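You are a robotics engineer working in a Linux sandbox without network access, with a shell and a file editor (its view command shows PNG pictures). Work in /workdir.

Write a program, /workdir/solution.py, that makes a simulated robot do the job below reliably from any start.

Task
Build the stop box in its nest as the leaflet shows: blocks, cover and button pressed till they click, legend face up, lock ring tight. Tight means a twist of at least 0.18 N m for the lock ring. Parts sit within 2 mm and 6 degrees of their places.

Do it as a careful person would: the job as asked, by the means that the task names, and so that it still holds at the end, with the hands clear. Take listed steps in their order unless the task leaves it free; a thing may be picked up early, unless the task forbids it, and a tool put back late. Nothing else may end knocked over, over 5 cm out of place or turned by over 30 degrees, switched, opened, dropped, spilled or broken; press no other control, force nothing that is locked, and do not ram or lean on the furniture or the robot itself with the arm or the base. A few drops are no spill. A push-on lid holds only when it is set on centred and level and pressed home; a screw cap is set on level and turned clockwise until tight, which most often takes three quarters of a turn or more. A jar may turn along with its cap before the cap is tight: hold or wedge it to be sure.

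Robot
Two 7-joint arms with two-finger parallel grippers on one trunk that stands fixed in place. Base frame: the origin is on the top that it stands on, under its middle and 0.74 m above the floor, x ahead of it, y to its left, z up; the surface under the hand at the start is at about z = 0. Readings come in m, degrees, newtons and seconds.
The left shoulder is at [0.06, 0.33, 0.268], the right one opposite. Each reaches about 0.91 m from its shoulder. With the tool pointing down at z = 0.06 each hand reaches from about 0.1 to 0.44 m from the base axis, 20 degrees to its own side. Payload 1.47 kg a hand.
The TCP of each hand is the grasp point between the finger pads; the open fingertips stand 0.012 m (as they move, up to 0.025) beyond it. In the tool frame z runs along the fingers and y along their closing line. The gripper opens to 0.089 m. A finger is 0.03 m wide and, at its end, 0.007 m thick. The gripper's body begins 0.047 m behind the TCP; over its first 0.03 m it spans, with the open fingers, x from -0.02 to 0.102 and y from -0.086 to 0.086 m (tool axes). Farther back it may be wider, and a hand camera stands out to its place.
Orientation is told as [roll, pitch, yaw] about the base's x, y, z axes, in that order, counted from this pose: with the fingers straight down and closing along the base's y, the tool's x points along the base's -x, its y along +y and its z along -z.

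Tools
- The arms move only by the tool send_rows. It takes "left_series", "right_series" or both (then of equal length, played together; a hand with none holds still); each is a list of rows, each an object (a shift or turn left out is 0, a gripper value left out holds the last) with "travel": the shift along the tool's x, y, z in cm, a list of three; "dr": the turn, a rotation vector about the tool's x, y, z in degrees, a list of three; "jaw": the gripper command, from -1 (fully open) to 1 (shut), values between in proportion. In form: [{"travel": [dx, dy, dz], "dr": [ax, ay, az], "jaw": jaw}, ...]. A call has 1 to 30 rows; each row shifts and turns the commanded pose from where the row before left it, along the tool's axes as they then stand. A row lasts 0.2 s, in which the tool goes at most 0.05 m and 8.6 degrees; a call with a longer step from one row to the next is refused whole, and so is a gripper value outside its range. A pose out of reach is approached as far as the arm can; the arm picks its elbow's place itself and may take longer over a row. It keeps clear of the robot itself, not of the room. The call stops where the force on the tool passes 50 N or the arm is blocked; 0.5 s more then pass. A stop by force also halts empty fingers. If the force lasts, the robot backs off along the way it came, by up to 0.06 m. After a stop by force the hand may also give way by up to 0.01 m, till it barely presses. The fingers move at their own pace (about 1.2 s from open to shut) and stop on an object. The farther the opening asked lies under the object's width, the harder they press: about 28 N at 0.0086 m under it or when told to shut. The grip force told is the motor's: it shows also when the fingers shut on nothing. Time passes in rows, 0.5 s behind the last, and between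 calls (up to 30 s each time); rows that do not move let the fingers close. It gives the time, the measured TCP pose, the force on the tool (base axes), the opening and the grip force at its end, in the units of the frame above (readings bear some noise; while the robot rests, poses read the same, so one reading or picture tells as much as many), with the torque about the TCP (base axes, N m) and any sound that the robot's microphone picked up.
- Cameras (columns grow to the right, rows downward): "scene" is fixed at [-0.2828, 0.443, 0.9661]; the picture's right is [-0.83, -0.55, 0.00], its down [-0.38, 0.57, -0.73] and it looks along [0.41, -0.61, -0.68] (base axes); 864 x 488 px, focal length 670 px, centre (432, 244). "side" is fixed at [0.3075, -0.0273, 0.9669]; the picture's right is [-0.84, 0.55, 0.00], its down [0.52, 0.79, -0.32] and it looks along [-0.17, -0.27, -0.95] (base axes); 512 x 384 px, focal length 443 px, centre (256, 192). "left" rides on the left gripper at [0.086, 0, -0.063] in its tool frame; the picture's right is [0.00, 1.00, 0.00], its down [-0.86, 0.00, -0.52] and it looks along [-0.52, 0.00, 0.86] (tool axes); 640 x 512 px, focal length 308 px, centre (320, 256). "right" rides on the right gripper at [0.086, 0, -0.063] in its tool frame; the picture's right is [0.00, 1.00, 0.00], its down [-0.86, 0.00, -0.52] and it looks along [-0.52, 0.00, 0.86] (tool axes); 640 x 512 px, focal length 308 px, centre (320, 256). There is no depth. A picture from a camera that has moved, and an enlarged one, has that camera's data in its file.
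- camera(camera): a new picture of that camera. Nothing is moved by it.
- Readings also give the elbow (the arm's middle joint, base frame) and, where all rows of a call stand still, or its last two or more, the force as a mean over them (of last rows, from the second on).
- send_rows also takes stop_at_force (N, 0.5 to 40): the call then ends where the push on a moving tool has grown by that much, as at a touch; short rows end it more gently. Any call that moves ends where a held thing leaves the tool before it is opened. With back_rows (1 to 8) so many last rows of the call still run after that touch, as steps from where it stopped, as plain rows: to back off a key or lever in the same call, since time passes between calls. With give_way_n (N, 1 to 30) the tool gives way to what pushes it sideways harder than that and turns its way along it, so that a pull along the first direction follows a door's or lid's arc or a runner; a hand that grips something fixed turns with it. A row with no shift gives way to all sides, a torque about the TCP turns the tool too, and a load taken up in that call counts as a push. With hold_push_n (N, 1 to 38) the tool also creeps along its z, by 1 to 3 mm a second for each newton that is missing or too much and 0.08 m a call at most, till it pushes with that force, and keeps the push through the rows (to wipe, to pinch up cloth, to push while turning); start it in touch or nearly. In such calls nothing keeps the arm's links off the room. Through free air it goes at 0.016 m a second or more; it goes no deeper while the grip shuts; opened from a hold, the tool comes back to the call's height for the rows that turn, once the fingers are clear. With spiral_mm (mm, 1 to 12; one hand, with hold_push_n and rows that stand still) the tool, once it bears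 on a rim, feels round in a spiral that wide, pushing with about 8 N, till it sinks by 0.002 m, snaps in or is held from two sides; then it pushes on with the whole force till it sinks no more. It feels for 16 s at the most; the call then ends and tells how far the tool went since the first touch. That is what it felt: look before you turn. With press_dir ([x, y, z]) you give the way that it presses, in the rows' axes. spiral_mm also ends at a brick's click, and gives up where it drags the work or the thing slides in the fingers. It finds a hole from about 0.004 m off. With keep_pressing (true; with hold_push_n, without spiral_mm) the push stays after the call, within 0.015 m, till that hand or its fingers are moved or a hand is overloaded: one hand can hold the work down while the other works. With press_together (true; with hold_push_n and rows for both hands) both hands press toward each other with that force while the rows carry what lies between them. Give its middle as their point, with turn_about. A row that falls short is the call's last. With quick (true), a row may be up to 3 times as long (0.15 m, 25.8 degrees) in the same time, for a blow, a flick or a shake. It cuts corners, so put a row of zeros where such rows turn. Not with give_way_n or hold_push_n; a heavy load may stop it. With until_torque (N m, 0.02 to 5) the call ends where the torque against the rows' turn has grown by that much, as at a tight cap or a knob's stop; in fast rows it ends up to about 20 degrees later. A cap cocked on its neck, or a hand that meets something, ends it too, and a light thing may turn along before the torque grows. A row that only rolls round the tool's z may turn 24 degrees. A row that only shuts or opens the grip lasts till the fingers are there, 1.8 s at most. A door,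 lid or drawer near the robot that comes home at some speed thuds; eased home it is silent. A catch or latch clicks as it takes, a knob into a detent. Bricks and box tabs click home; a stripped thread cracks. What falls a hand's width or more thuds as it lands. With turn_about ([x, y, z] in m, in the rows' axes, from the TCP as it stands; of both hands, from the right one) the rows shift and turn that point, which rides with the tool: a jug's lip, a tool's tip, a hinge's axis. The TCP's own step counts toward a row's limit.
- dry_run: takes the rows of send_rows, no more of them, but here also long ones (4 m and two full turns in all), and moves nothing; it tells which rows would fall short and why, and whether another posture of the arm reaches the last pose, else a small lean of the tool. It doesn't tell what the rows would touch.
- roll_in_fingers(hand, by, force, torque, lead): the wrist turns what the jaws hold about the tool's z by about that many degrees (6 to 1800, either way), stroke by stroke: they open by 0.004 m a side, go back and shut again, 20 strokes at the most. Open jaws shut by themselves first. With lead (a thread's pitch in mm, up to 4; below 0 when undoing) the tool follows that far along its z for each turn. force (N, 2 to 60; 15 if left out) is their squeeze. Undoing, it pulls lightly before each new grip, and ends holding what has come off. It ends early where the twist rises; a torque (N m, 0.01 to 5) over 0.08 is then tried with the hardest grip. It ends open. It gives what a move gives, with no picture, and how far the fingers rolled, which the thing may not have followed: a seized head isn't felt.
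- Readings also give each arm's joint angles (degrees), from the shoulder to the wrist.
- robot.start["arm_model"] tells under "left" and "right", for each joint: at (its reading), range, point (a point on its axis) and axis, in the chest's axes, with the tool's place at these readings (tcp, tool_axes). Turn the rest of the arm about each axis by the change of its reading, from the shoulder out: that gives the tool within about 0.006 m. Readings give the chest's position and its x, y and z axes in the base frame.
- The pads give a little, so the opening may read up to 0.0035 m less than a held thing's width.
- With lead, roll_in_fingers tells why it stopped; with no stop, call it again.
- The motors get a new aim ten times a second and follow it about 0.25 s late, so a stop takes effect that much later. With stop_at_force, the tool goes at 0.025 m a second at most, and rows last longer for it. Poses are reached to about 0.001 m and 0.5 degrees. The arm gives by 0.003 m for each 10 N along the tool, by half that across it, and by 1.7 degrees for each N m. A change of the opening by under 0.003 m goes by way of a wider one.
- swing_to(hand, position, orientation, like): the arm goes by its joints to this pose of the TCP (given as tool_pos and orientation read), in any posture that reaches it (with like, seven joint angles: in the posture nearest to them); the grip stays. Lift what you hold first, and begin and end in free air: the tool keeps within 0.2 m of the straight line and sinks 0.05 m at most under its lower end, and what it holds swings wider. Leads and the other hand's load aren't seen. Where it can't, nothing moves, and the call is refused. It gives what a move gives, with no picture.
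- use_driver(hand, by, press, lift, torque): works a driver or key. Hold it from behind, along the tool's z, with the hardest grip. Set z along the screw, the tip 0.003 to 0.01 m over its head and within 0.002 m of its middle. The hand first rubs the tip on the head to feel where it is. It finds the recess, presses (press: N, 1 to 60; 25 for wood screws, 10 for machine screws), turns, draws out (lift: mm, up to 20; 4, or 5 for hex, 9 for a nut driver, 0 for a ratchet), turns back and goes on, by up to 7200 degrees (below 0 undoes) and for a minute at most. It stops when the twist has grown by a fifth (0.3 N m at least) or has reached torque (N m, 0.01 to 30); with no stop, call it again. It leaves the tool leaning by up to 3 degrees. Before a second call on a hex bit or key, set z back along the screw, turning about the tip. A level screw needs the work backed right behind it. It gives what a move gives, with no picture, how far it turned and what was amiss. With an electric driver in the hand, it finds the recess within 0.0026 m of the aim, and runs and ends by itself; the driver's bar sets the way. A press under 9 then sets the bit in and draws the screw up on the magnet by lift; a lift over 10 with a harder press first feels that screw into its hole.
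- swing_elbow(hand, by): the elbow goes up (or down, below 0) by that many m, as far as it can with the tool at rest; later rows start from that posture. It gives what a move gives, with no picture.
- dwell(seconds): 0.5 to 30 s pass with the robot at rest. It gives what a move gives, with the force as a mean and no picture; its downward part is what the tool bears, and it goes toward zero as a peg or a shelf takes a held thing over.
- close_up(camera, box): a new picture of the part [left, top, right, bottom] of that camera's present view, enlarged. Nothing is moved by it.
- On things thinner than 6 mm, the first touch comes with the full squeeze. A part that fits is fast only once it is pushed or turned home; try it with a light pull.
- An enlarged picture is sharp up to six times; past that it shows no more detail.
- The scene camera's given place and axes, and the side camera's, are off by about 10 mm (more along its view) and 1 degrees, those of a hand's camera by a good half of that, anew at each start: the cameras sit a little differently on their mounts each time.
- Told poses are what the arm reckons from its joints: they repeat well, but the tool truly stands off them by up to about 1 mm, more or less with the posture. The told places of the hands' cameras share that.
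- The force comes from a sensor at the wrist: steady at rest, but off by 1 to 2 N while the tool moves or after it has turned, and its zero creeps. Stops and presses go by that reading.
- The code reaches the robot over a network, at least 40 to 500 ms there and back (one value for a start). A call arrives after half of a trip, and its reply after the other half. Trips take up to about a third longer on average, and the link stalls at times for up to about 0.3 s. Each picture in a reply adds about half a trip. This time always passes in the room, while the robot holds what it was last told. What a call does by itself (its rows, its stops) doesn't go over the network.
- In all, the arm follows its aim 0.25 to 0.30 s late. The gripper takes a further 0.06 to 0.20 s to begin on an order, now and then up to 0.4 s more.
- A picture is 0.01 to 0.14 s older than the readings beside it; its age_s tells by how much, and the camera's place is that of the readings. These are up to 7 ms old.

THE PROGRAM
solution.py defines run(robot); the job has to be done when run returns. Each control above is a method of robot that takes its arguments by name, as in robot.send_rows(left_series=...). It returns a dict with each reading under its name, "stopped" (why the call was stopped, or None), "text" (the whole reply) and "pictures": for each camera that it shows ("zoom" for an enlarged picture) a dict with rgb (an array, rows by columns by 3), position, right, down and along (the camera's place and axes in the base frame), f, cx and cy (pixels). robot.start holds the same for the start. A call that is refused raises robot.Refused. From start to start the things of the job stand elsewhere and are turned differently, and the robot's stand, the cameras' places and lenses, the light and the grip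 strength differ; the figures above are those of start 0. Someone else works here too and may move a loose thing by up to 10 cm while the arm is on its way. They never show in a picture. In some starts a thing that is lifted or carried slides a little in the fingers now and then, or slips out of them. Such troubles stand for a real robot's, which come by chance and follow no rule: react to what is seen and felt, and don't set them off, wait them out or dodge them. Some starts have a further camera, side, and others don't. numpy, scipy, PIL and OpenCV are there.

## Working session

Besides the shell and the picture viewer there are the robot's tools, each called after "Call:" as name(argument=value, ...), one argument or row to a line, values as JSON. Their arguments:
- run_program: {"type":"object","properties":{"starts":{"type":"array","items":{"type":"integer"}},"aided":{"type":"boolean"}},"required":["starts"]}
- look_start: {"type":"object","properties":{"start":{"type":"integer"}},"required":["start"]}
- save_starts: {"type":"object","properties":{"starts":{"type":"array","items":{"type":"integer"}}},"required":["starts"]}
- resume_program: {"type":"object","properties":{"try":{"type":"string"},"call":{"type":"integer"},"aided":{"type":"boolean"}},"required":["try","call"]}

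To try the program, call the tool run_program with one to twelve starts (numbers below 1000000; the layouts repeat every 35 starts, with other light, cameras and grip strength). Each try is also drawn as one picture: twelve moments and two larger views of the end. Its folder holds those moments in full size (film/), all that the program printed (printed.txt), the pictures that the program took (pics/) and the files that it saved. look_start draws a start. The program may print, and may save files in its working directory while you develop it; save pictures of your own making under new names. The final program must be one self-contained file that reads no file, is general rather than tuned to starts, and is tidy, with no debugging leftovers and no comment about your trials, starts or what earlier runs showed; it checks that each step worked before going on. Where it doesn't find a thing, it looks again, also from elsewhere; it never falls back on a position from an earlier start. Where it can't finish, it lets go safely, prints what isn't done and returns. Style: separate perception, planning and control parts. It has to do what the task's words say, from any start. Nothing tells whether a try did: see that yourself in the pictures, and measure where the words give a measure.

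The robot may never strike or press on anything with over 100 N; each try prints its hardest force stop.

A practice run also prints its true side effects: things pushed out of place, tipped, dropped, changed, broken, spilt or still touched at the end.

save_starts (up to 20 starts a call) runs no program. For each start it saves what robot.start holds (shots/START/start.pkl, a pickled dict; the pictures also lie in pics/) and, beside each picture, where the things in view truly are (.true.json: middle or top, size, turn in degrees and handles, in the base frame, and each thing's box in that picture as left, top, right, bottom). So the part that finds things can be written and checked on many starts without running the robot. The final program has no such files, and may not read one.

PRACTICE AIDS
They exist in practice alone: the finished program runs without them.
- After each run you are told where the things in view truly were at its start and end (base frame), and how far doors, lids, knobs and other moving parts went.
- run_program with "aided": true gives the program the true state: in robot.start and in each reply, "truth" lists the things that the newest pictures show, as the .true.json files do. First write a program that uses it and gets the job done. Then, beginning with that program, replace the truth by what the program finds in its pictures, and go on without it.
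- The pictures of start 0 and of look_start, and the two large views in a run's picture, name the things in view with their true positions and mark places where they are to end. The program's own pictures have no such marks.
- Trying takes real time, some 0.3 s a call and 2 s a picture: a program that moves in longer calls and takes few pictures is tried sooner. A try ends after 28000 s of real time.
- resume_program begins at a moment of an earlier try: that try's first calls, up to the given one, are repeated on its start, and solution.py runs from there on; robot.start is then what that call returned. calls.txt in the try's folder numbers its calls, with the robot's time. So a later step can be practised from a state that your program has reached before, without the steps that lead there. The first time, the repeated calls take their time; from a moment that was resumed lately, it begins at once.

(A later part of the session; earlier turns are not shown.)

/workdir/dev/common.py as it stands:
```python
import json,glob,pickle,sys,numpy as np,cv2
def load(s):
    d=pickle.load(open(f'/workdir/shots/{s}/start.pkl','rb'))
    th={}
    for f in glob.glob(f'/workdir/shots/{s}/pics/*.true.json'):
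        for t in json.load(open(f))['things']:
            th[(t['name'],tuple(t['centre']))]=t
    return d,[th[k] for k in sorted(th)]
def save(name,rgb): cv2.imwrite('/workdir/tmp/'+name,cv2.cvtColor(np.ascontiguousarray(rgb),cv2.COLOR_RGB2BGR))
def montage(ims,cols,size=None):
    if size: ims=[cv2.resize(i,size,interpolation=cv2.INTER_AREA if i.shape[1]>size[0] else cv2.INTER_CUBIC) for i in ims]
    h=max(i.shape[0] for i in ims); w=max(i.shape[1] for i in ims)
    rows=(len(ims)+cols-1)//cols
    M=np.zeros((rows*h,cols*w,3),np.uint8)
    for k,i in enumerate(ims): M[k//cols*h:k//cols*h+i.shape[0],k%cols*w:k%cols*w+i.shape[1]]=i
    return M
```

Call:
run_program(
  starts=[0],
  aided=true,
)

```text
start 0: the program ran to its end; ended at 95 s after 70 calls; force stops 0; side effects: none; picture: runs/006_start0/film.png
truly, at the start (base frame, m): cable gland middle [0.176, -0.045, 0.01], turned -157.0 degrees; legend plate middle [0.308, -0.06, 0.018], turned -90.0 degrees; stop box cover middle [0.198, -0.572, 0.031], turned 65.0 degrees; lock ring middle [0.346, -0.152, 0.005], turned 32.0 degrees; mushroom button middle [0.166, -0.233, 0.014], turned 140.0 degrees; red contact block middle [0.219, -0.1, 0.022], turned 74.0 degrees; green contact block middle [0.384, -0.247, 0.022], turned 71.0 degrees; red contact block middle [0.422, -0.38, 0.022], turned -62.0 degrees; leaflet middle [0.571, -0.2, 0.133], turned -89.0 degrees; stop box base middle [0.283, -0.365, 0.021], turned -90.0 degrees; worn brake disc middle [0.233, 0.09, 0.008], turned -80.0 degrees; leaflet middle [0.572, 0.295, 0.133], turned -90.0 degrees
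truly, at the end (base frame, m): cable gland middle [0.284, -0.41, 0.025], turned -89.0 degrees; legend plate middle [0.308, -0.06, 0.018], turned -90.0 degrees; stop box cover middle [0.198, -0.572, 0.031], turned 65.0 degrees; lock ring middle [0.346, -0.152, 0.005], turned 32.0 degrees; mushroom button middle [0.166, -0.233, 0.014], turned 140.0 degrees; red contact block middle [0.283, -0.381, 0.033], turned 91.0 degrees; green contact block middle [0.283, -0.365, 0.032], turned 91.0 degrees; red contact block middle [0.283, -0.349, 0.033], turned -89.0 degrees; stop box base middle [0.283, -0.365, 0.021], turned -89.0 degrees; leaflet middle [0.572, 0.295, 0.133], turned -90.0 degrees; leaflet middle [0.571, -0.2, 0.133], turned -89.0 degrees; worn brake disc middle [0.233, 0.09, 0.008], turned -80.0 degrees
7, -0.07] gap 34.0 27.7 J [9.0, 7.1, 70.6] []
open t 71.1 [ 284.3 -389.2   61.3] [0.9, 0.1, 90.2] err [-0.3  0.2  0.9] F [-0.3 -0.1 -0.2] T [0.01, -0.02, 0.0] gap 43.9 0.0 J [9.0, 7.1, 70.6] []
lift t 72.5 [ 284.4 -390.   101.2] [1.5, 0.0, 90.1] err [0. 0. 0.] F [-0.4 -0.3 -0.1] T [0.04, -0.07, 0.0] gap 43.9 0.1 J [8.3, 6.4, 70.6] []
see red2_in [ 1.67 -0.67  0.44] [np.float64(0.5963302752293578)] drift [-0.76  0.71  0.13]
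go t 76.9 [168.  -50.   81.2] [0.2, 0.2, -156.6] err [-2.29 -0.45 -0.7 ] F [-0.1  0.4 -0.4] T [-0.07, 0.01, 0.0] gap 50.0 0.1 J [34.4, 18.6, 32.2] []
see gland [ 0.2  -1.98 -0.05] [np.float64(0.9414414414414415)] drift [-0.59  0.1   0.07]
at t 78.8 [167.4 -48.1  25.9] [0.2, 0.1, -156.6] err [-1.92 -0.31 -1.  ] F [ 0.   0.3 -0.2] T [-0.05, 0.01, 0.01] gap 50.0 0.0 J [39.5, 9.1, 39.5] []
shut t 80.2 [167.3 -48.2  25.9] [0.2, 0.2, -156.6] err [-2.02 -0.41 -1.  ] F [0.1 0.  0. ] T [0.01, 0.02, 0.01] gap 22.9 27.9 J [39.5, 9.1, 39.5] []
lift t 81.6 [167.5 -48.3  76.1] [0.2, 0.2, -156.7] err [-1.82 -0.51 -0.8 ] F [ 0.   0.4 -0.8] T [-0.08, -0.01, 0.01] gap 22.9 27.8 J [35.4, 18.4, 32.6] []
inhand gland_held [-0.36 -0.27 -0.22 -0.07 -0.03 -0.06] [np.float64(0.9641025641025641)]
go t 84.9 [ 283.2 -419.9   99.8] [0.3, 0.5, -89.4] err [ 0.13  0.42 -0.38] F [-0.2  0.   0.1] T [-0.01, -0.03, 0.0] gap 22.9 28.2 J [-42.4, -36.1, -86.6] []
inhand gland_held2 [ 0.16 -0.01 -0.07 -0.04  0.21  0.02] [np.float64(0.9333333333333333)]
above t 86.6 [ 283.7 -419.8   63.7] [0.5, 0.1, -89.4] err [ 0.6   0.63 -0.45] F [-0.3 -0.2  0.1] T [0.04, -0.03, 0.01] gap 22.9 28.2 J [-47.0, -40.0, -85.6] []
goal z [ 283.1  -420.43   40.15]
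touch t 89.9 [ 284.3 -420.2   40.8] [0.5, 0.1, -89.4] err [0. 0. 0.] F [0.2 0.2 0.2] T [0.01, 0.05, 0.0] gap 22.9 28.1 J [-50.5, -41.3, -85.5] ["stopped in row 13 (right hand): the force on the tool changed by as much as was asked; the commanded pose now lies on the row's line, as far along as the tool got"]
push t 91.7 [ 284.2 -420.3   39.9] [0.4, 0.3, -89.4] err [0. 0. 0.] F [-2.4 -0.7  9.3] T [0.16, 0.18, 0.04] gap 22.9 27.9 J [-50.9, -41.0, -85.9] []
open t 93.1 [ 284.1 -420.1   40. ] [0.4, 0.3, -89.4] err [-0.1  0.2  0.1] F [ 0.4  0.3 -0.4] T [-0.04, 0.05, 0.0] gap 32.4 0.0 J [-50.8, -40.9, -85.8] []
lift t 94.7 [ 284.1 -420.    96.6] [0.5, 0.3, -89.4] err [0. 0. 0.] F [ 0.2  0.2 -0.4] T [-0.03, 0.01, 0.01] gap 32.4 0.1 J [-42.1, -36.2, -86.6] []
see gland_in [0.06 0.83 0.43] [np.float64(0.6306306306306306)] drift [-0.39  0.13 -0.15]
```

```bash
cd /workdir; sed 's/np.float64//g' runs/006_start0/printed.txt | cut -c1-330 | head -56; cat > dev/show.py <<'E'
import sys
from common import *
run=sys.argv[1]; cols=int(sys.argv[2])
ims=[pickle.load(open(f'/workdir/runs/{run}/{n}.pkl','rb'))['rgb'][::-1,::-1] for n in sys.argv[3:]]
save('o.png',montage(ims,cols,(480,384)))
E
cd dev; python3 show.py 006_start0 4 red1_held red1_above red1_in green_held2 green_above green_in red2_above red2_in gland_held gland_held2 gland_above gland_in
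```

```text
go t 6.8 [ 283.5 -365.5  129.9] [0.4, 0.1, 90.1] err [-0.5  0.5 -0.1] F [ 0.7  2.3 -0.5] T [-0.32, 0.08, 0.01] gap 88.7 0.1 J [10.8, 9.3, 73.7] []
taken ['stopped', 'text', 'taken', 'truth', 'pictures']
see base [-1.05 -0.97 -0.02] [(0.9139784946236559)] drift [-0.82  0.61 -0.11]
go t 9.1 [ 423.  -380.5  105.2] [0.0, -0.1, 118.1] err [ 0.5   0.5  -0.16] F [ 0.7  2.3 -0.1] T [-0.35, 0.1, 0.01] gap 59.9 0.1 J [9.2, 2.2, 52.3] []
see red1 [ 0.62  0.49 -0.62] [(1.0)] drift [-0.34  0.7   0.12]
at t 11.1 [ 421.4 -380.2   50.3] [-0.1, -0.1, 117.5] err [-0.38  0.49 -0.06] F [1.  2.2 0. ] T [-0.34, 0.13, 0.01] gap 59.9 0.0 J [9.3, 0.0, 54.4] []
shut t 12.4 [ 421.5 -380.3   50.2] [-0.2, 0.0, 117.5] err [-0.28  0.39 -0.16] F [1.  2.1 0.1] T [-0.32, 0.13, 0.01] gap 34.0 27.7 J [9.3, 0.0, 54.4] []
lift t 13.8 [ 421.7 -380.1  100.3] [-0.1, 0.0, 117.6] err [-0.08  0.59 -0.06] F [ 0.8  2.1 -0.4] T [-0.32, 0.1, 0.0] gap 34.0 27.7 J [9.1, 2.1, 53.0] []
inhand red1_held [-0.83  0.29  0.51  0.91  0.52  0.64] [(0.967032967032967)]
go t 15.7 [ 283.8 -349.8  119. ] [0.7, -0.6, 90.6] err [-0.31  0.27 -0.7 ] F [ 0.8  2.  -0.4] T [-0.3, 0.11, 0.02] gap 34.0 27.8 J [12.1, 11.1, 75.7] []
inhand red1_held2 [ 0.12  0.02 -0.14  0.25 -0.23  0.34] [(1.0)]
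above t 17.6 [ 284.2 -349.5   70. ] [0.7, -0.6, 90.7] err [-0.05  0.32 -0.55] F [ 0.5  1.8 -0.3] T [-0.28, 0.06, 0.01] gap 34.0 27.9 J [13.7, 12.9, 75.3] []
goal z [ 284.25 -349.82   59.55]
touch t 19.8 [ 284.7 -349.4   61.5] [1.2, -0.3, 90.7] err [0. 0. 0.] F [-0.1  0.1  0.2] T [0.0, -0.01, 0.0] gap 34.0 27.7 J [14.4, 12.9, 75.7] ["stopped in row 7 (right hand): the force on the tool changed by as much as was asked; the commanded pose now lies on the row's line, as far along as the tool got"]
push10 t 21.6 [ 284.8 -349.3   60.8] [0.9, -0.4, 90.6] err [0. 0. 0.] F [-3.9 -2.   9.9] T [0.05, -0.03, -0.01] gap 34.0 27.9 J [14.3, 13.1, 75.7] []
push20 t 23.4 [ 284.9 -349.5   60.4] [0.8, -0.7, 90.9] err [0. 0. 0.] F [-8.   1.9 18.7] T [0.22, -0.06, 0.09] gap 34.0 28.3 J [13.9, 13.3, 74.9] ['heard: snap']
push30 t 25.2 [ 284.9 -349.5   60.3] [0.8, -0.7, 90.8] err [0. 0. 0.] F [-11.4  -1.6  26.9] T [0.25, 0.03, 0.08] gap 34.0 27.6 J [13.9, 13.3, 75.0] []
open t 27.2 [ 284.6 -349.4   61.2] [0.8, -0.7, 90.8] err [-0.3  0.1  0.9] F [ 0.2  0.1 -0.1] T [-0.01, 0.02, 0.01] gap 43.9 0.0 J [13.9, 13.3, 75.0] ['heard: pop']
lift t 28.6 [ 283.6 -348.5  100.9] [0.8, -0.3, 90.8] err [0. 0. 0.] F [0.5 0.1 0.2] T [0.0, 0.07, 0.01] gap 43.9 0.0 J [13.1, 11.8, 75.8] []
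see red1_in [1.69 0.12 1.12] [(0.6111111111111112)] drift [-0.79  0.75 -0.18]
go t 30.7 [ 382.2 -254.   105.1] [0.1, 0.3, 71.1] err [-0.02  0.62 -0.26] F [0.1 0.  0.2] T [0.01, 0.02, 0.0] gap 59.9 0.1 J [33.2, 14.0, 111.7] []
see green [ 0.94  0.31 -0.23] [(0.9912280701754386)] drift [-0.52  0.6  -0.16]
at t 32.6 [ 382.5 -254.    49.1] [0.2, 0.2, 71.1] err [ 0.29 -0.38 -1.26] F [-0.1 -0.3  0.2] T [0.05, -0.02, -0.01] gap 59.9 0.0 J [36.3, 6.8, 117.3] []
shut t 34.2 [ 382.4 -254.1   49.2] [0.1, 0.2, 70.7] err [ 0.19 -0.48 -1.16] F [ 0.1 -0.3  0.2] T [0.04, 0.02, 0.0] gap 34.0 28.2 J [36.4, 6.8, 117.7] []
lift t 35.6 [ 381.9 -253.8   99.2] [0.1, 0.2, 70.7] err [-0.31 -0.18 -1.16] F [-0.1 -0.1 -0.1] T [0.02, 0.0, 0.0] gap 34.0 27.7 J [33.4, 13.7, 112.5] []
inhand green_held [-1.21 -0.04  0.79  0.96  0.7   0.7 ] [(0.989010989010989)]
go t 37.6 [ 284.2 -374.9  117.9] [1.3, -0.6, 90.4] err [-0.03 -0.31 -0.98] F [ 0.1  0.1 -0.3] T [-0.02, 0.01, 0.0] gap 34.0 27.9 J [9.4, 8.3, 71.7] []
inhand green_held2 [ 0.39 -0.   -0.29  0.33 -0.09  0.32] [(1.0)]
above t 39.5 [ 283.8 -374.4   68.5] [1.4, -0.3, 90.9] err [-0.62 -0.24 -1.1 ] F [ 0.1 -0.2 -0.3] T [0.03, 0.03, -0.01] gap 34.0 27.6 J [10.9, 9.4, 71.6] []
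goal z [ 284.42 -374.16   58.6 ]
touch t 41.0 [ 284.7 -373.7   64.5] [1.3, -0.4, 90.9] err [0. 0. 0.] F [-0.8  1.4 -0.6] T [0.03, -0.03, -0.02] gap 34.0 27.8 J [11.0, 9.5, 71.6] ["stopped in row 4 (right hand): the force on the tool changed by as much as was asked; the commanded pose now lies on the row's line, as far along as the tool got"]
push10 t 42.8 [ 284.7 -373.9   59.1] [1.2, -0.6, 90.9] err [0. 0. 0.] F [-3.   3.5  8.3] T [0.17, 0.04, -0.03] gap 34.0 28.2 J [10.9, 9.8, 71.3] ['heard: snap']
push20 t 44.6 [ 284.8 -373.9   59. ] [1.3, -0.6, 90.9] err [0. 0. 0.] F [-9.   4.4 20.6] T [0.19, 0.13, -0.03] gap 34.0 28.4 J [10.9, 9.8, 71.3] []
push30 t 46.4 [ 285.  -374.    58.1] [1.5, -0.8, 91.1] err [0. 0. 0.] F [-12.7   3.6  29.9] T [0.33, 0.34, 0.06] gap 34.0 27.9 J [10.8, 9.7, 71.0] []
open t 48.2 [ 284.8 -374.    58.9] [1.5, -0.7, 91.1] err [-0.2  0.   0.8] F [ 0.  -0.4 -0.1] T [0.06, 0.0, 0.0] gap 43.9 0.1 J [10.9, 9.7, 71.1] []
lift t 49.6 [ 284.  -374.    97.9] [1.4, -0.6, 91.0] err [0. 0. 0.] F [ 0.1 -0.2  0.1] T [0.04, 0.01, 0.0] gap 43.9 0.0 J [10.0, 8.9, 71.2] []
see green_in [ 0.21 -0.2  -0.48] [(0.7339449541284404)] drift [-0.42  0.69  0.18]
go t 52.1 [ 217.6 -107.7  104.4] [0.1, 0.6, 74.0] err [ 0.03  0.03 -0.96] F [ 0.2 -0.6 -0.1] T [0.08, 0.04, 0.0] gap 59.9 0.0 J [54.4, 42.2, 128.7] []
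see red2 [0.47 0.08 0.14] [(1.0)] drift [-0.67  0.59 -0.31]
at t 54.2 [ 218.2 -107.1   49.1] [0.1, 0.4, 74.1] err [ 0.56  0.16 -1.26] F [ 0.  -0.4  0.2] T [0.06, 0.0, 0.01] gap 59.9 0.0 J [66.0, 46.6, 127.9] []
shut t 55.8 [ 218.3 -107.3   49.2] [0.0, 0.4, 74.0] err [ 0.66 -0.04 -1.16] F [-0.2 -0.7  0. ] T [0.08, -0.02, 0.01] gap 34.0 27.5 J [65.9, 46.7, 127.9] []
lift t 57.2 [ 218.8 -106.7   99.6] [0.1, 0.4, 74.0] err [ 1.16  0.56 -0.76] F [-0.2 -0.6 -0.7] T [0.1, -0.04, 0.0] gap 34.0 28.1 J [55.1, 42.6, 128.7] []
inhand red2_held [-0.95 -0.44  0.81  1.1   0.35  0.78] [(0.967032967032967)]
go t 59.9 [ 284.4 -389.9  119.2] [1.3, 0.2, 90.2] err [ 0.25 -0.08  0.24] F [-0.2  0.  -0.2] T [0.01, -0.03, 0.0] gap 34.0 27.9 J [7.9, 5.9, 70.7] []
inhand red2_held2 [ 0.15  0.08 -0.11  0.12  0.31  0.1 ] [(0.9666666666666667)]
above t 61.8 [ 284.1 -389.6   70.3] [1.3, 0.2, 90.2] err [-0.2   0.22  0.5 ] F [-0.1 -0.2  0. ] T [0.03, -0.03, 0.0] gap 34.0 27.7 J [9.0, 6.7, 70.8] []
goal z [ 284.3  -389.82   58.8 ]
touch t 63.7 [ 284.4 -389.2   61.6] [1.3, 0.0, 90.2] err [0. 0. 0.] F [-0.2  0.9  0.6] T [0.0, -0.01, -0.03] gap 34.0 28.0 J [9.0, 7.0, 70.6] ["stopped in row 6 (right hand): the force on the tool changed by as much as was asked; the commanded pose now lies on the row's line, as far along as the tool got"]
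push10 t 65.5 [ 284.5 -389.4   60.9] [1.0, 0.0, 90.2] err [0. 0. 0.] F [-3.9  4.1 11.1] T [0.07, -0.11, -0.04] gap 34.0 27.8 J [8.9, 7.1, 70.4] []
push20 t 67.3 [ 284.5 -389.4   60.6] [0.9, 0.1, 90.2] err [0. 0. 0.] F [-8.6  5.3 20.5] T [0.03, -0.11, -0.06] gap 34.0 27.6 J [9.0, 7.1, 70.5] []
push30 t 69.1 [ 284.6 -389.4   60.4] [0.9, 0.1, 90.2] err [0. 0. 0.] F [-13.2   6.4  30.2] T [0.02, -0.07, -0.07] gap 34.0 27.7 J [9.0, 7.1, 70.6] []
open t 71.1 [ 284.3 -389.2   61.3] [0.9, 0.1, 90.2] err [-0.3  0.2  0.9] F [-0.3 -0.1 -0.2] T [0.01, -0.02, 0.0] gap 43.9 0.0 J [9.0, 7.1, 70.6] []
lift t 72.5 [ 284.4 -390.   101.2] [1.5, 0.0, 90.1] err [0. 0. 0.] F [-0.4 -0.3 -0.1] T [0.04, -0.07, 0.0] gap 43.9 0.1 J [8.3, 6.4, 70.6] []
see red2_in [ 1.67 -0.67  0.44] [(0.5963302752293578)] drift [-0.76  0.71  0.13]
go t 76.9 [168.  -50.   81.2] [0.2, 0.2, -156.6] err [-2.29 -0.45 -0.7 ] F [-0.1  0.4 -0.4] T [-0.07, 0.01, 0.0] gap 50.0 0.1 J [34.4, 18.6, 32.2] []
see gland [ 0.2  -1.98 -0.05] [(0.9414414414414415)] drift [-0.59  0.1   0.07]
```

View /workdir/tmp/o.png

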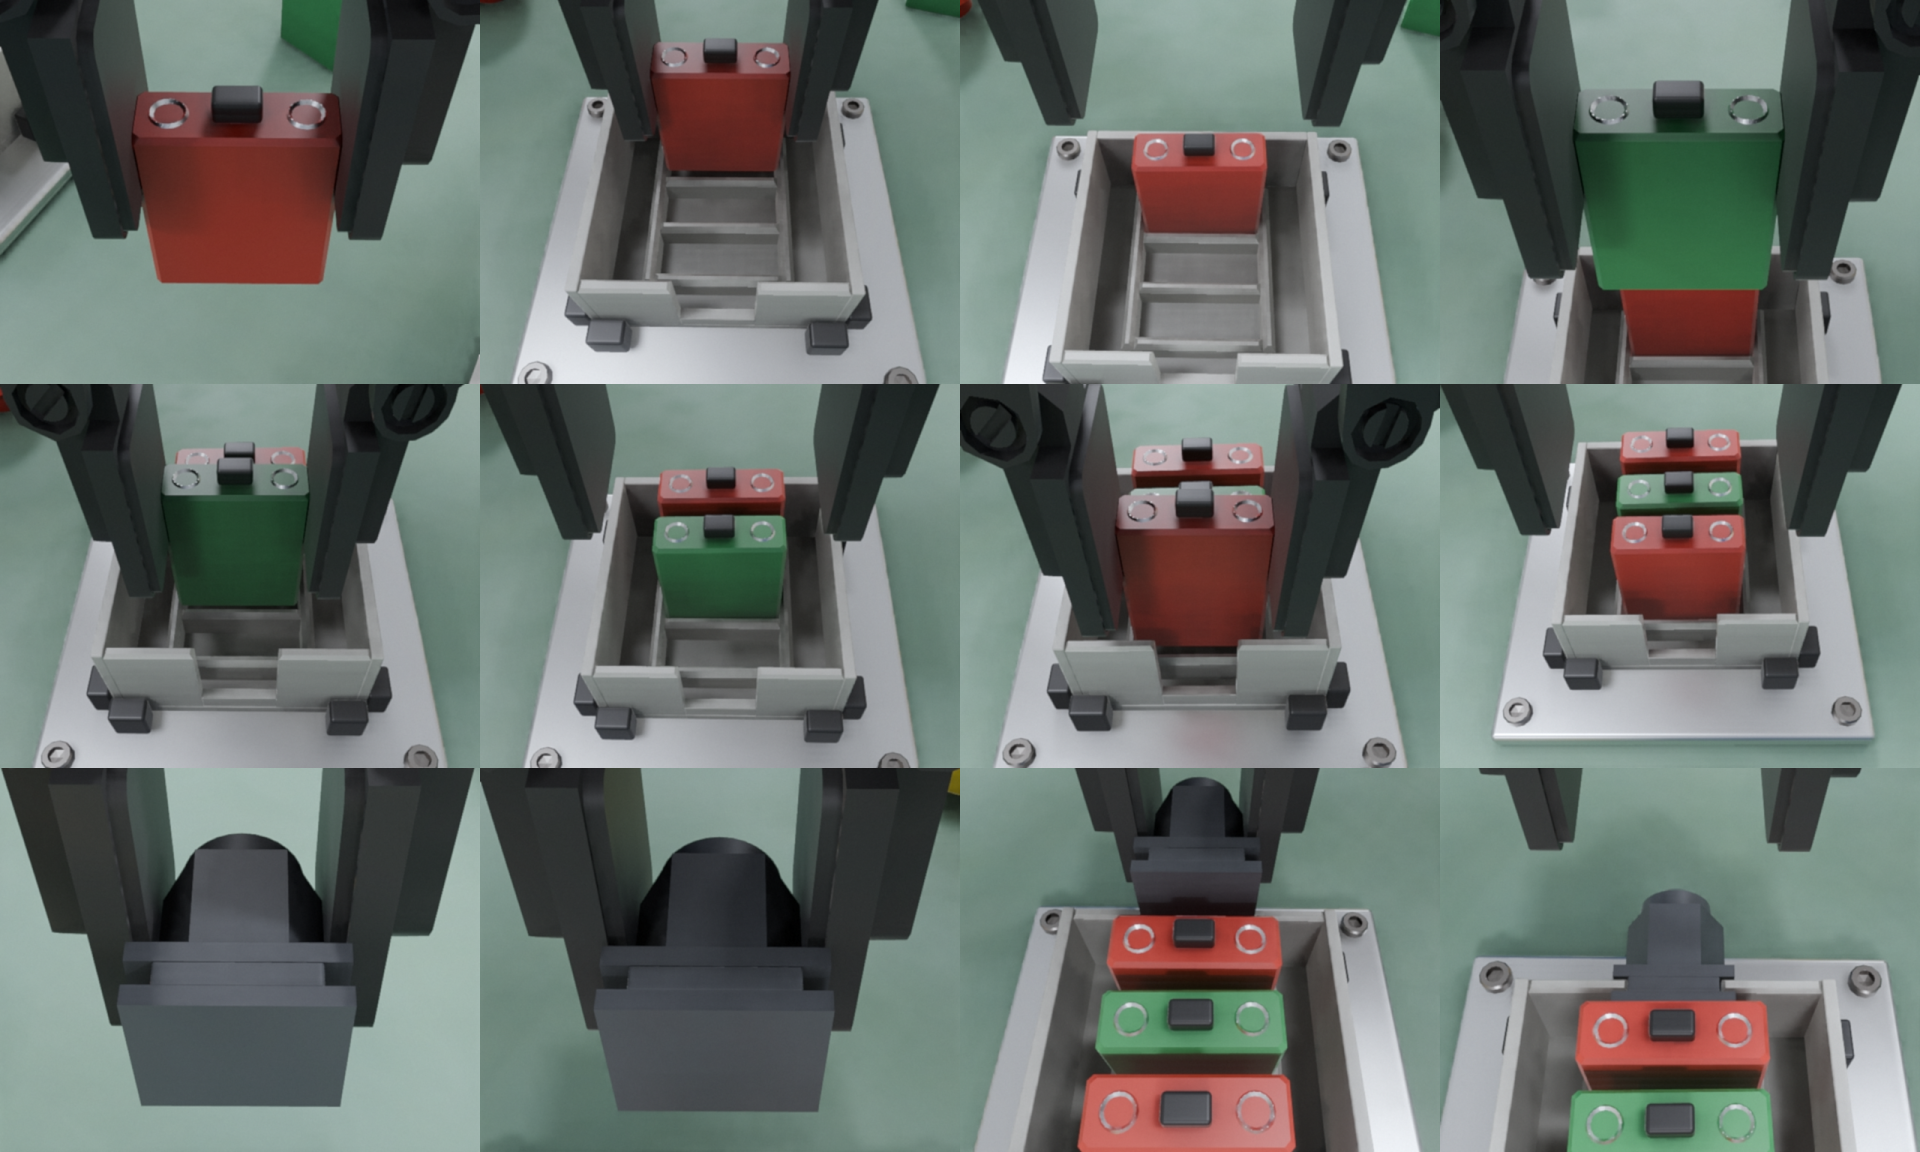

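```bash
cd /workdir; ls; ls src dev runs; cat src/00_head.py src/10_shapes.py
```

```text
__pycache__
dev
pics
runs
shots
solution.py
src
start0
tmp
dev:
P0.pkl
P1.pkl
build.sh
common.py
devlib.py
e1.py
exp_common.py
fit0.py
kin.py
lay.py
lib0.py
m1.py
m2.py
m3.py
m4.py
m5.py
m6.py
mnt.py
mnt2.py
show.py
summ.py

runs:
003_start0
004_start0
005_start0
006_start0

src:
00_head.py
10_shapes.py
20_view.py
50_arm.py
"""Builds the emergency stop box in its nest.

Lengths are in mm and angles in degrees; only the class Arm speaks the robot's units.
A pose is a 4 x 4 matrix, in the base frame unless its name says otherwise.
"""
from dataclasses import dataclass

import cv2
import numpy as np
from scipy import ndimage
from scipy.optimize import least_squares
from scipy.spatial import ConvexHull
from scipy.spatial.transform import Rotation


# ======================================================================================
# Geometry
# ======================================================================================

def shift(x=0.0, y=0.0, z=0.0):
    pose = np.eye(4)
    pose[:3, 3] = x, y, z
    return pose


def turn(x=0.0, y=0.0, z=0.0):
    """The turn given by a rotation vector."""
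    pose = np.eye(4)
    pose[:3, :3] = cv2.Rodrigues(np.radians([x, y, z]))[0]
    return pose


def motion(vector):
    """A shift followed by a turn, from six numbers."""
    return shift(*vector[:3]) @ turn(*vector[3:6])


def inverse(pose):
    back = np.eye(4)
    back[:3, :3] = pose[:3, :3].T
    back[:3, 3] = -pose[:3, :3].T @ pose[:3, 3]
    return back


def moved(pose, points):
    return np.asarray(points, float) @ pose[:3, :3].T + pose[:3, 3]


def turn_between(first, second):
    """The rotation vector from one pose to another, in the axes of the first."""
    return Rotation.from_matrix(first[:3, :3].T @ second[:3, :3]).as_rotvec(degrees=True)


def angle_between(first, second):
    return np.linalg.norm(turn_between(first, second))


def distance(first, second):
    return np.linalg.norm(first[:3, 3] - second[:3, 3])


def blend(first, second, share):
    between = first @ turn(*turn_between(first, second) * share)
    between[:3, 3] += (second[:3, 3] - first[:3, 3]) * share
    return between


def heading(pose):
    return np.degrees(np.arctan2(pose[1, 0], pose[0, 0]))


def lean(pose):
    """How far a pose's z axis is from straight up."""
    return np.degrees(np.arccos(np.clip(pose[2, 2], -1, 1)))


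def wrap(angle, period=360):
    return (angle + period / 2) % period - period / 2


def box(xs, ys, zs, chamfer=0.0):
    """The corners of a box, given by its two limits along each axis."""
    corners = np.array([(x, y, z) for x in xs for y in ys for z in zs], float)
    if not chamfer:
        return corners
    inward = np.sign(corners.mean(0) - corners) * chamfer
    return np.vstack([corners + inward * (1 - axis) for axis in np.eye(3)])


def lathe(*profile, sides=48):
    """The corners of a body round the z axis, from (radius, height) pairs."""
    angles = np.linspace(0, 2 * np.pi, sides, endpoint=False)
    return np.array([(r * np.cos(a), r * np.sin(a), z) for r, z in profile for a in angles])


POINT_DOWN = turn(y=180)

# ======================================================================================
# Shapes of the parts and of the hand
# ======================================================================================

class Solid:
    """A union of convex pieces that tells which of its edges an eye sees.

    Blank pieces hide edges but have none of their own. Marks are further edges, each a closed or
    open line of points with the direction that it faces.
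    """

    def __init__(self, pieces, blanks=(), marks=(), creases=False, spacing=1.5):
        self.pieces = list(pieces) + list(blanks)
        self.corners = np.vstack(self.pieces)
        self.middle = (self.corners.min(0) + self.corners.max(0)) / 2
        self.radius = np.linalg.norm(self.corners - self.middle, axis=1).max()
        hulls = [ConvexHull(piece) for piece in self.pieces]
        self.planes = [np.unique(hull.equations.round(6), axis=0) for hull in hulls]
        lines = [line for hull in hulls[:len(pieces)] for line in self._hull_edges(hull, creases)]
        for points, facing in marks:
            points = np.asarray(points, float)
            lines += [(a, b, facing, facing, True) for a, b in zip(points, points[1:])]
        samples = []
        for a, b, left, right, sharp in lines:
            length = np.linalg.norm(b - a)
            count = int(round(length / spacing + 0.2))
            samples += [np.r_[a + (b - a) * (i + 0.5) / count, (b - a) / length, left, right, sharp]
                        for i in range(count)]
        self.samples = np.array(samples).reshape(-1, 13)

    @staticmethod
    def _hull_edges(hull, creases):
        for face, neighbours in enumerate(hull.neighbors):
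            for other in neighbours[neighbours > face]:
                left, right = hull.equations[[face, other], :3]
                if left @ right < 0.9999:
                    a, b = hull.points[np.intersect1d(hull.simplices[face], hull.simplices[other])]
                    yield a, b, left, right, creases and left @ right < 0.6

    def crossed(self, points, eye):
        """For each line of sight: whether the solid lies before the point, and whether behind it."""
        before, behind = np.zeros((2, len(points)), bool)
        for planes in self.planes:
            height = points @ planes[:, :3].T + planes[:, 3] + 0.05
            slope = (eye - points) @ planes[:, :3].T + 1e-12
            reach = -height / slope
            enter = np.where(slope < 0, reach, -np.inf).max(1)
            leave = np.where(slope > 0, reach, np.inf).min(1)
            before |= (enter < leave) & (leave > 0)
            behind |= (enter < leave) & (leave <= 0)
        return before, behind

    def edges(self, eye):
        """Points on the visible edges, their directions, their outward normals, which are outline."""
        points, along, left, right = (self.samples[:, i:i + 3] for i in (0, 3, 6, 9))
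        sight = eye - points
        sight /= np.linalg.norm(sight, axis=1, keepdims=True)
        faces = np.stack([(left * sight).sum(1), (right * sight).sum(1)])
        contour = faces.prod(0) < 0
        chosen = np.flatnonzero(contour | (faces.min(0) > 0.15) & (self.samples[:, 12] > 0))
        before, behind = self.crossed(points[chosen], eye)
        chosen, behind = chosen[~before], behind[~before]
        return points[chosen], along[chosen], (left + right)[chosen], contour[chosen] & ~behind


UP = (0, 0, 1)


def circle(radius, height):
    points = lathe((radius, height))
    return np.vstack([points, points[:1]])


def along_x(points):
    return moved(turn(y=90), points)


def rim_marks():
    """The base's rim where it has no slot, outside and inside, each facing away from its wall."""
    marks = []
    for angle in (90, 180, 270):
        wall = turn(z=angle)
        marks.append((moved(wall, [(34, -31, 36), (34, 31, 36)]), moved(wall, (-1, 0, 0))))
        marks.append((moved(wall, [(31, -29, 36), (31, 29, 36)]), moved(wall, (1, 0, 0))))
    return marks


# Each part stands on z = 0 of its own frame. The base's frame lies on the table under its middle,
# with x toward the slot; the gland's lies under its groove, with x toward its nose.
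BLOCK = Solid([box((-6, 6), (-17, 17), (0, 40), 0.8)], blanks=[box((-2.5, 2.5), (-4, 4), (39, 44))])
GLAND = Solid([box((-4.7, -1.7), (-13, 13), (0, 20.6)), box((1.7, 4.7), (-13, 13), (0, 20.6)),
               along_x(lathe((11.55, 4.7), (11.55, 20.7), sides=6) @ turn(z=30)[:3, :3]) + (0, 0, 10.3),
               along_x(lathe((8.5, 20.7), (8.5, 25.7), (4.5, 28.7), sides=32)) + (0, 0, 10.3)],
              blanks=[box((-1.8, 1.8), (-9.7, 9.7), (0, 20.6))], creases=True)
COVER = Solid([box((-34, 34), (-34, 34), (6, 32), 1.0), lathe((11, 32), (11, 46), (10, 47), sides=32)],
              blanks=[lathe((5, 47), (5, 61), sides=12)])
LEGEND = Solid([lathe((28.4, 0), (29, 0.6), (29, 2.4), (28.4, 3), sides=72)])
RING = Solid([lathe((16.1, 0), (16.1, 10))], marks=[(circle(12.6, 10), UP)], creases=True)
BUTTON = Solid([lathe((20, 12), (20, 21), (15, 26), (8, 27.7), (2, 28), sides=64),
                lathe((10, 0), (10, 12), sides=32)])
NEST = Solid([box((-54, 54), (-54, 54), (0, 6), 1.0)], blanks=[box((-34, 34), (-34, 34), (6, 36))], spacing=4)
BASE = Solid([], blanks=[box((-34, 34), (-34, 34), (6, 35))], marks=rim_marks(), spacing=2)

FULL_GAP = 88.7
CAMERA_MOUNT = shift(86, 0, -63) @ turn(y=-31.16) @ turn(z=90)


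def fingertip(gap):
    """How far the fingertips stand beyond the TCP: they swing on links of 55 mm."""
    return 11.0 - 42.04 + np.sqrt(55 ** 2 - (35.47 - (FULL_GAP - gap) / 2) ** 2)


def fingers(gap):
    """The two fingers in the tool's frame."""
    tip, inner = fingertip(gap), gap / 2
    one = [box((-14.5, 14.5), (inner, inner + 6), (tip - 37, tip)),
           box((-16, 16), (inner + 5, inner + 12), (tip - 45, tip - 16)),
           box((-18, 18), (inner + 3, inner + 24), (tip - 80, tip - 38))]
    return Solid([], blanks=one + [piece * (1, -1, 1) for piece in one])
```

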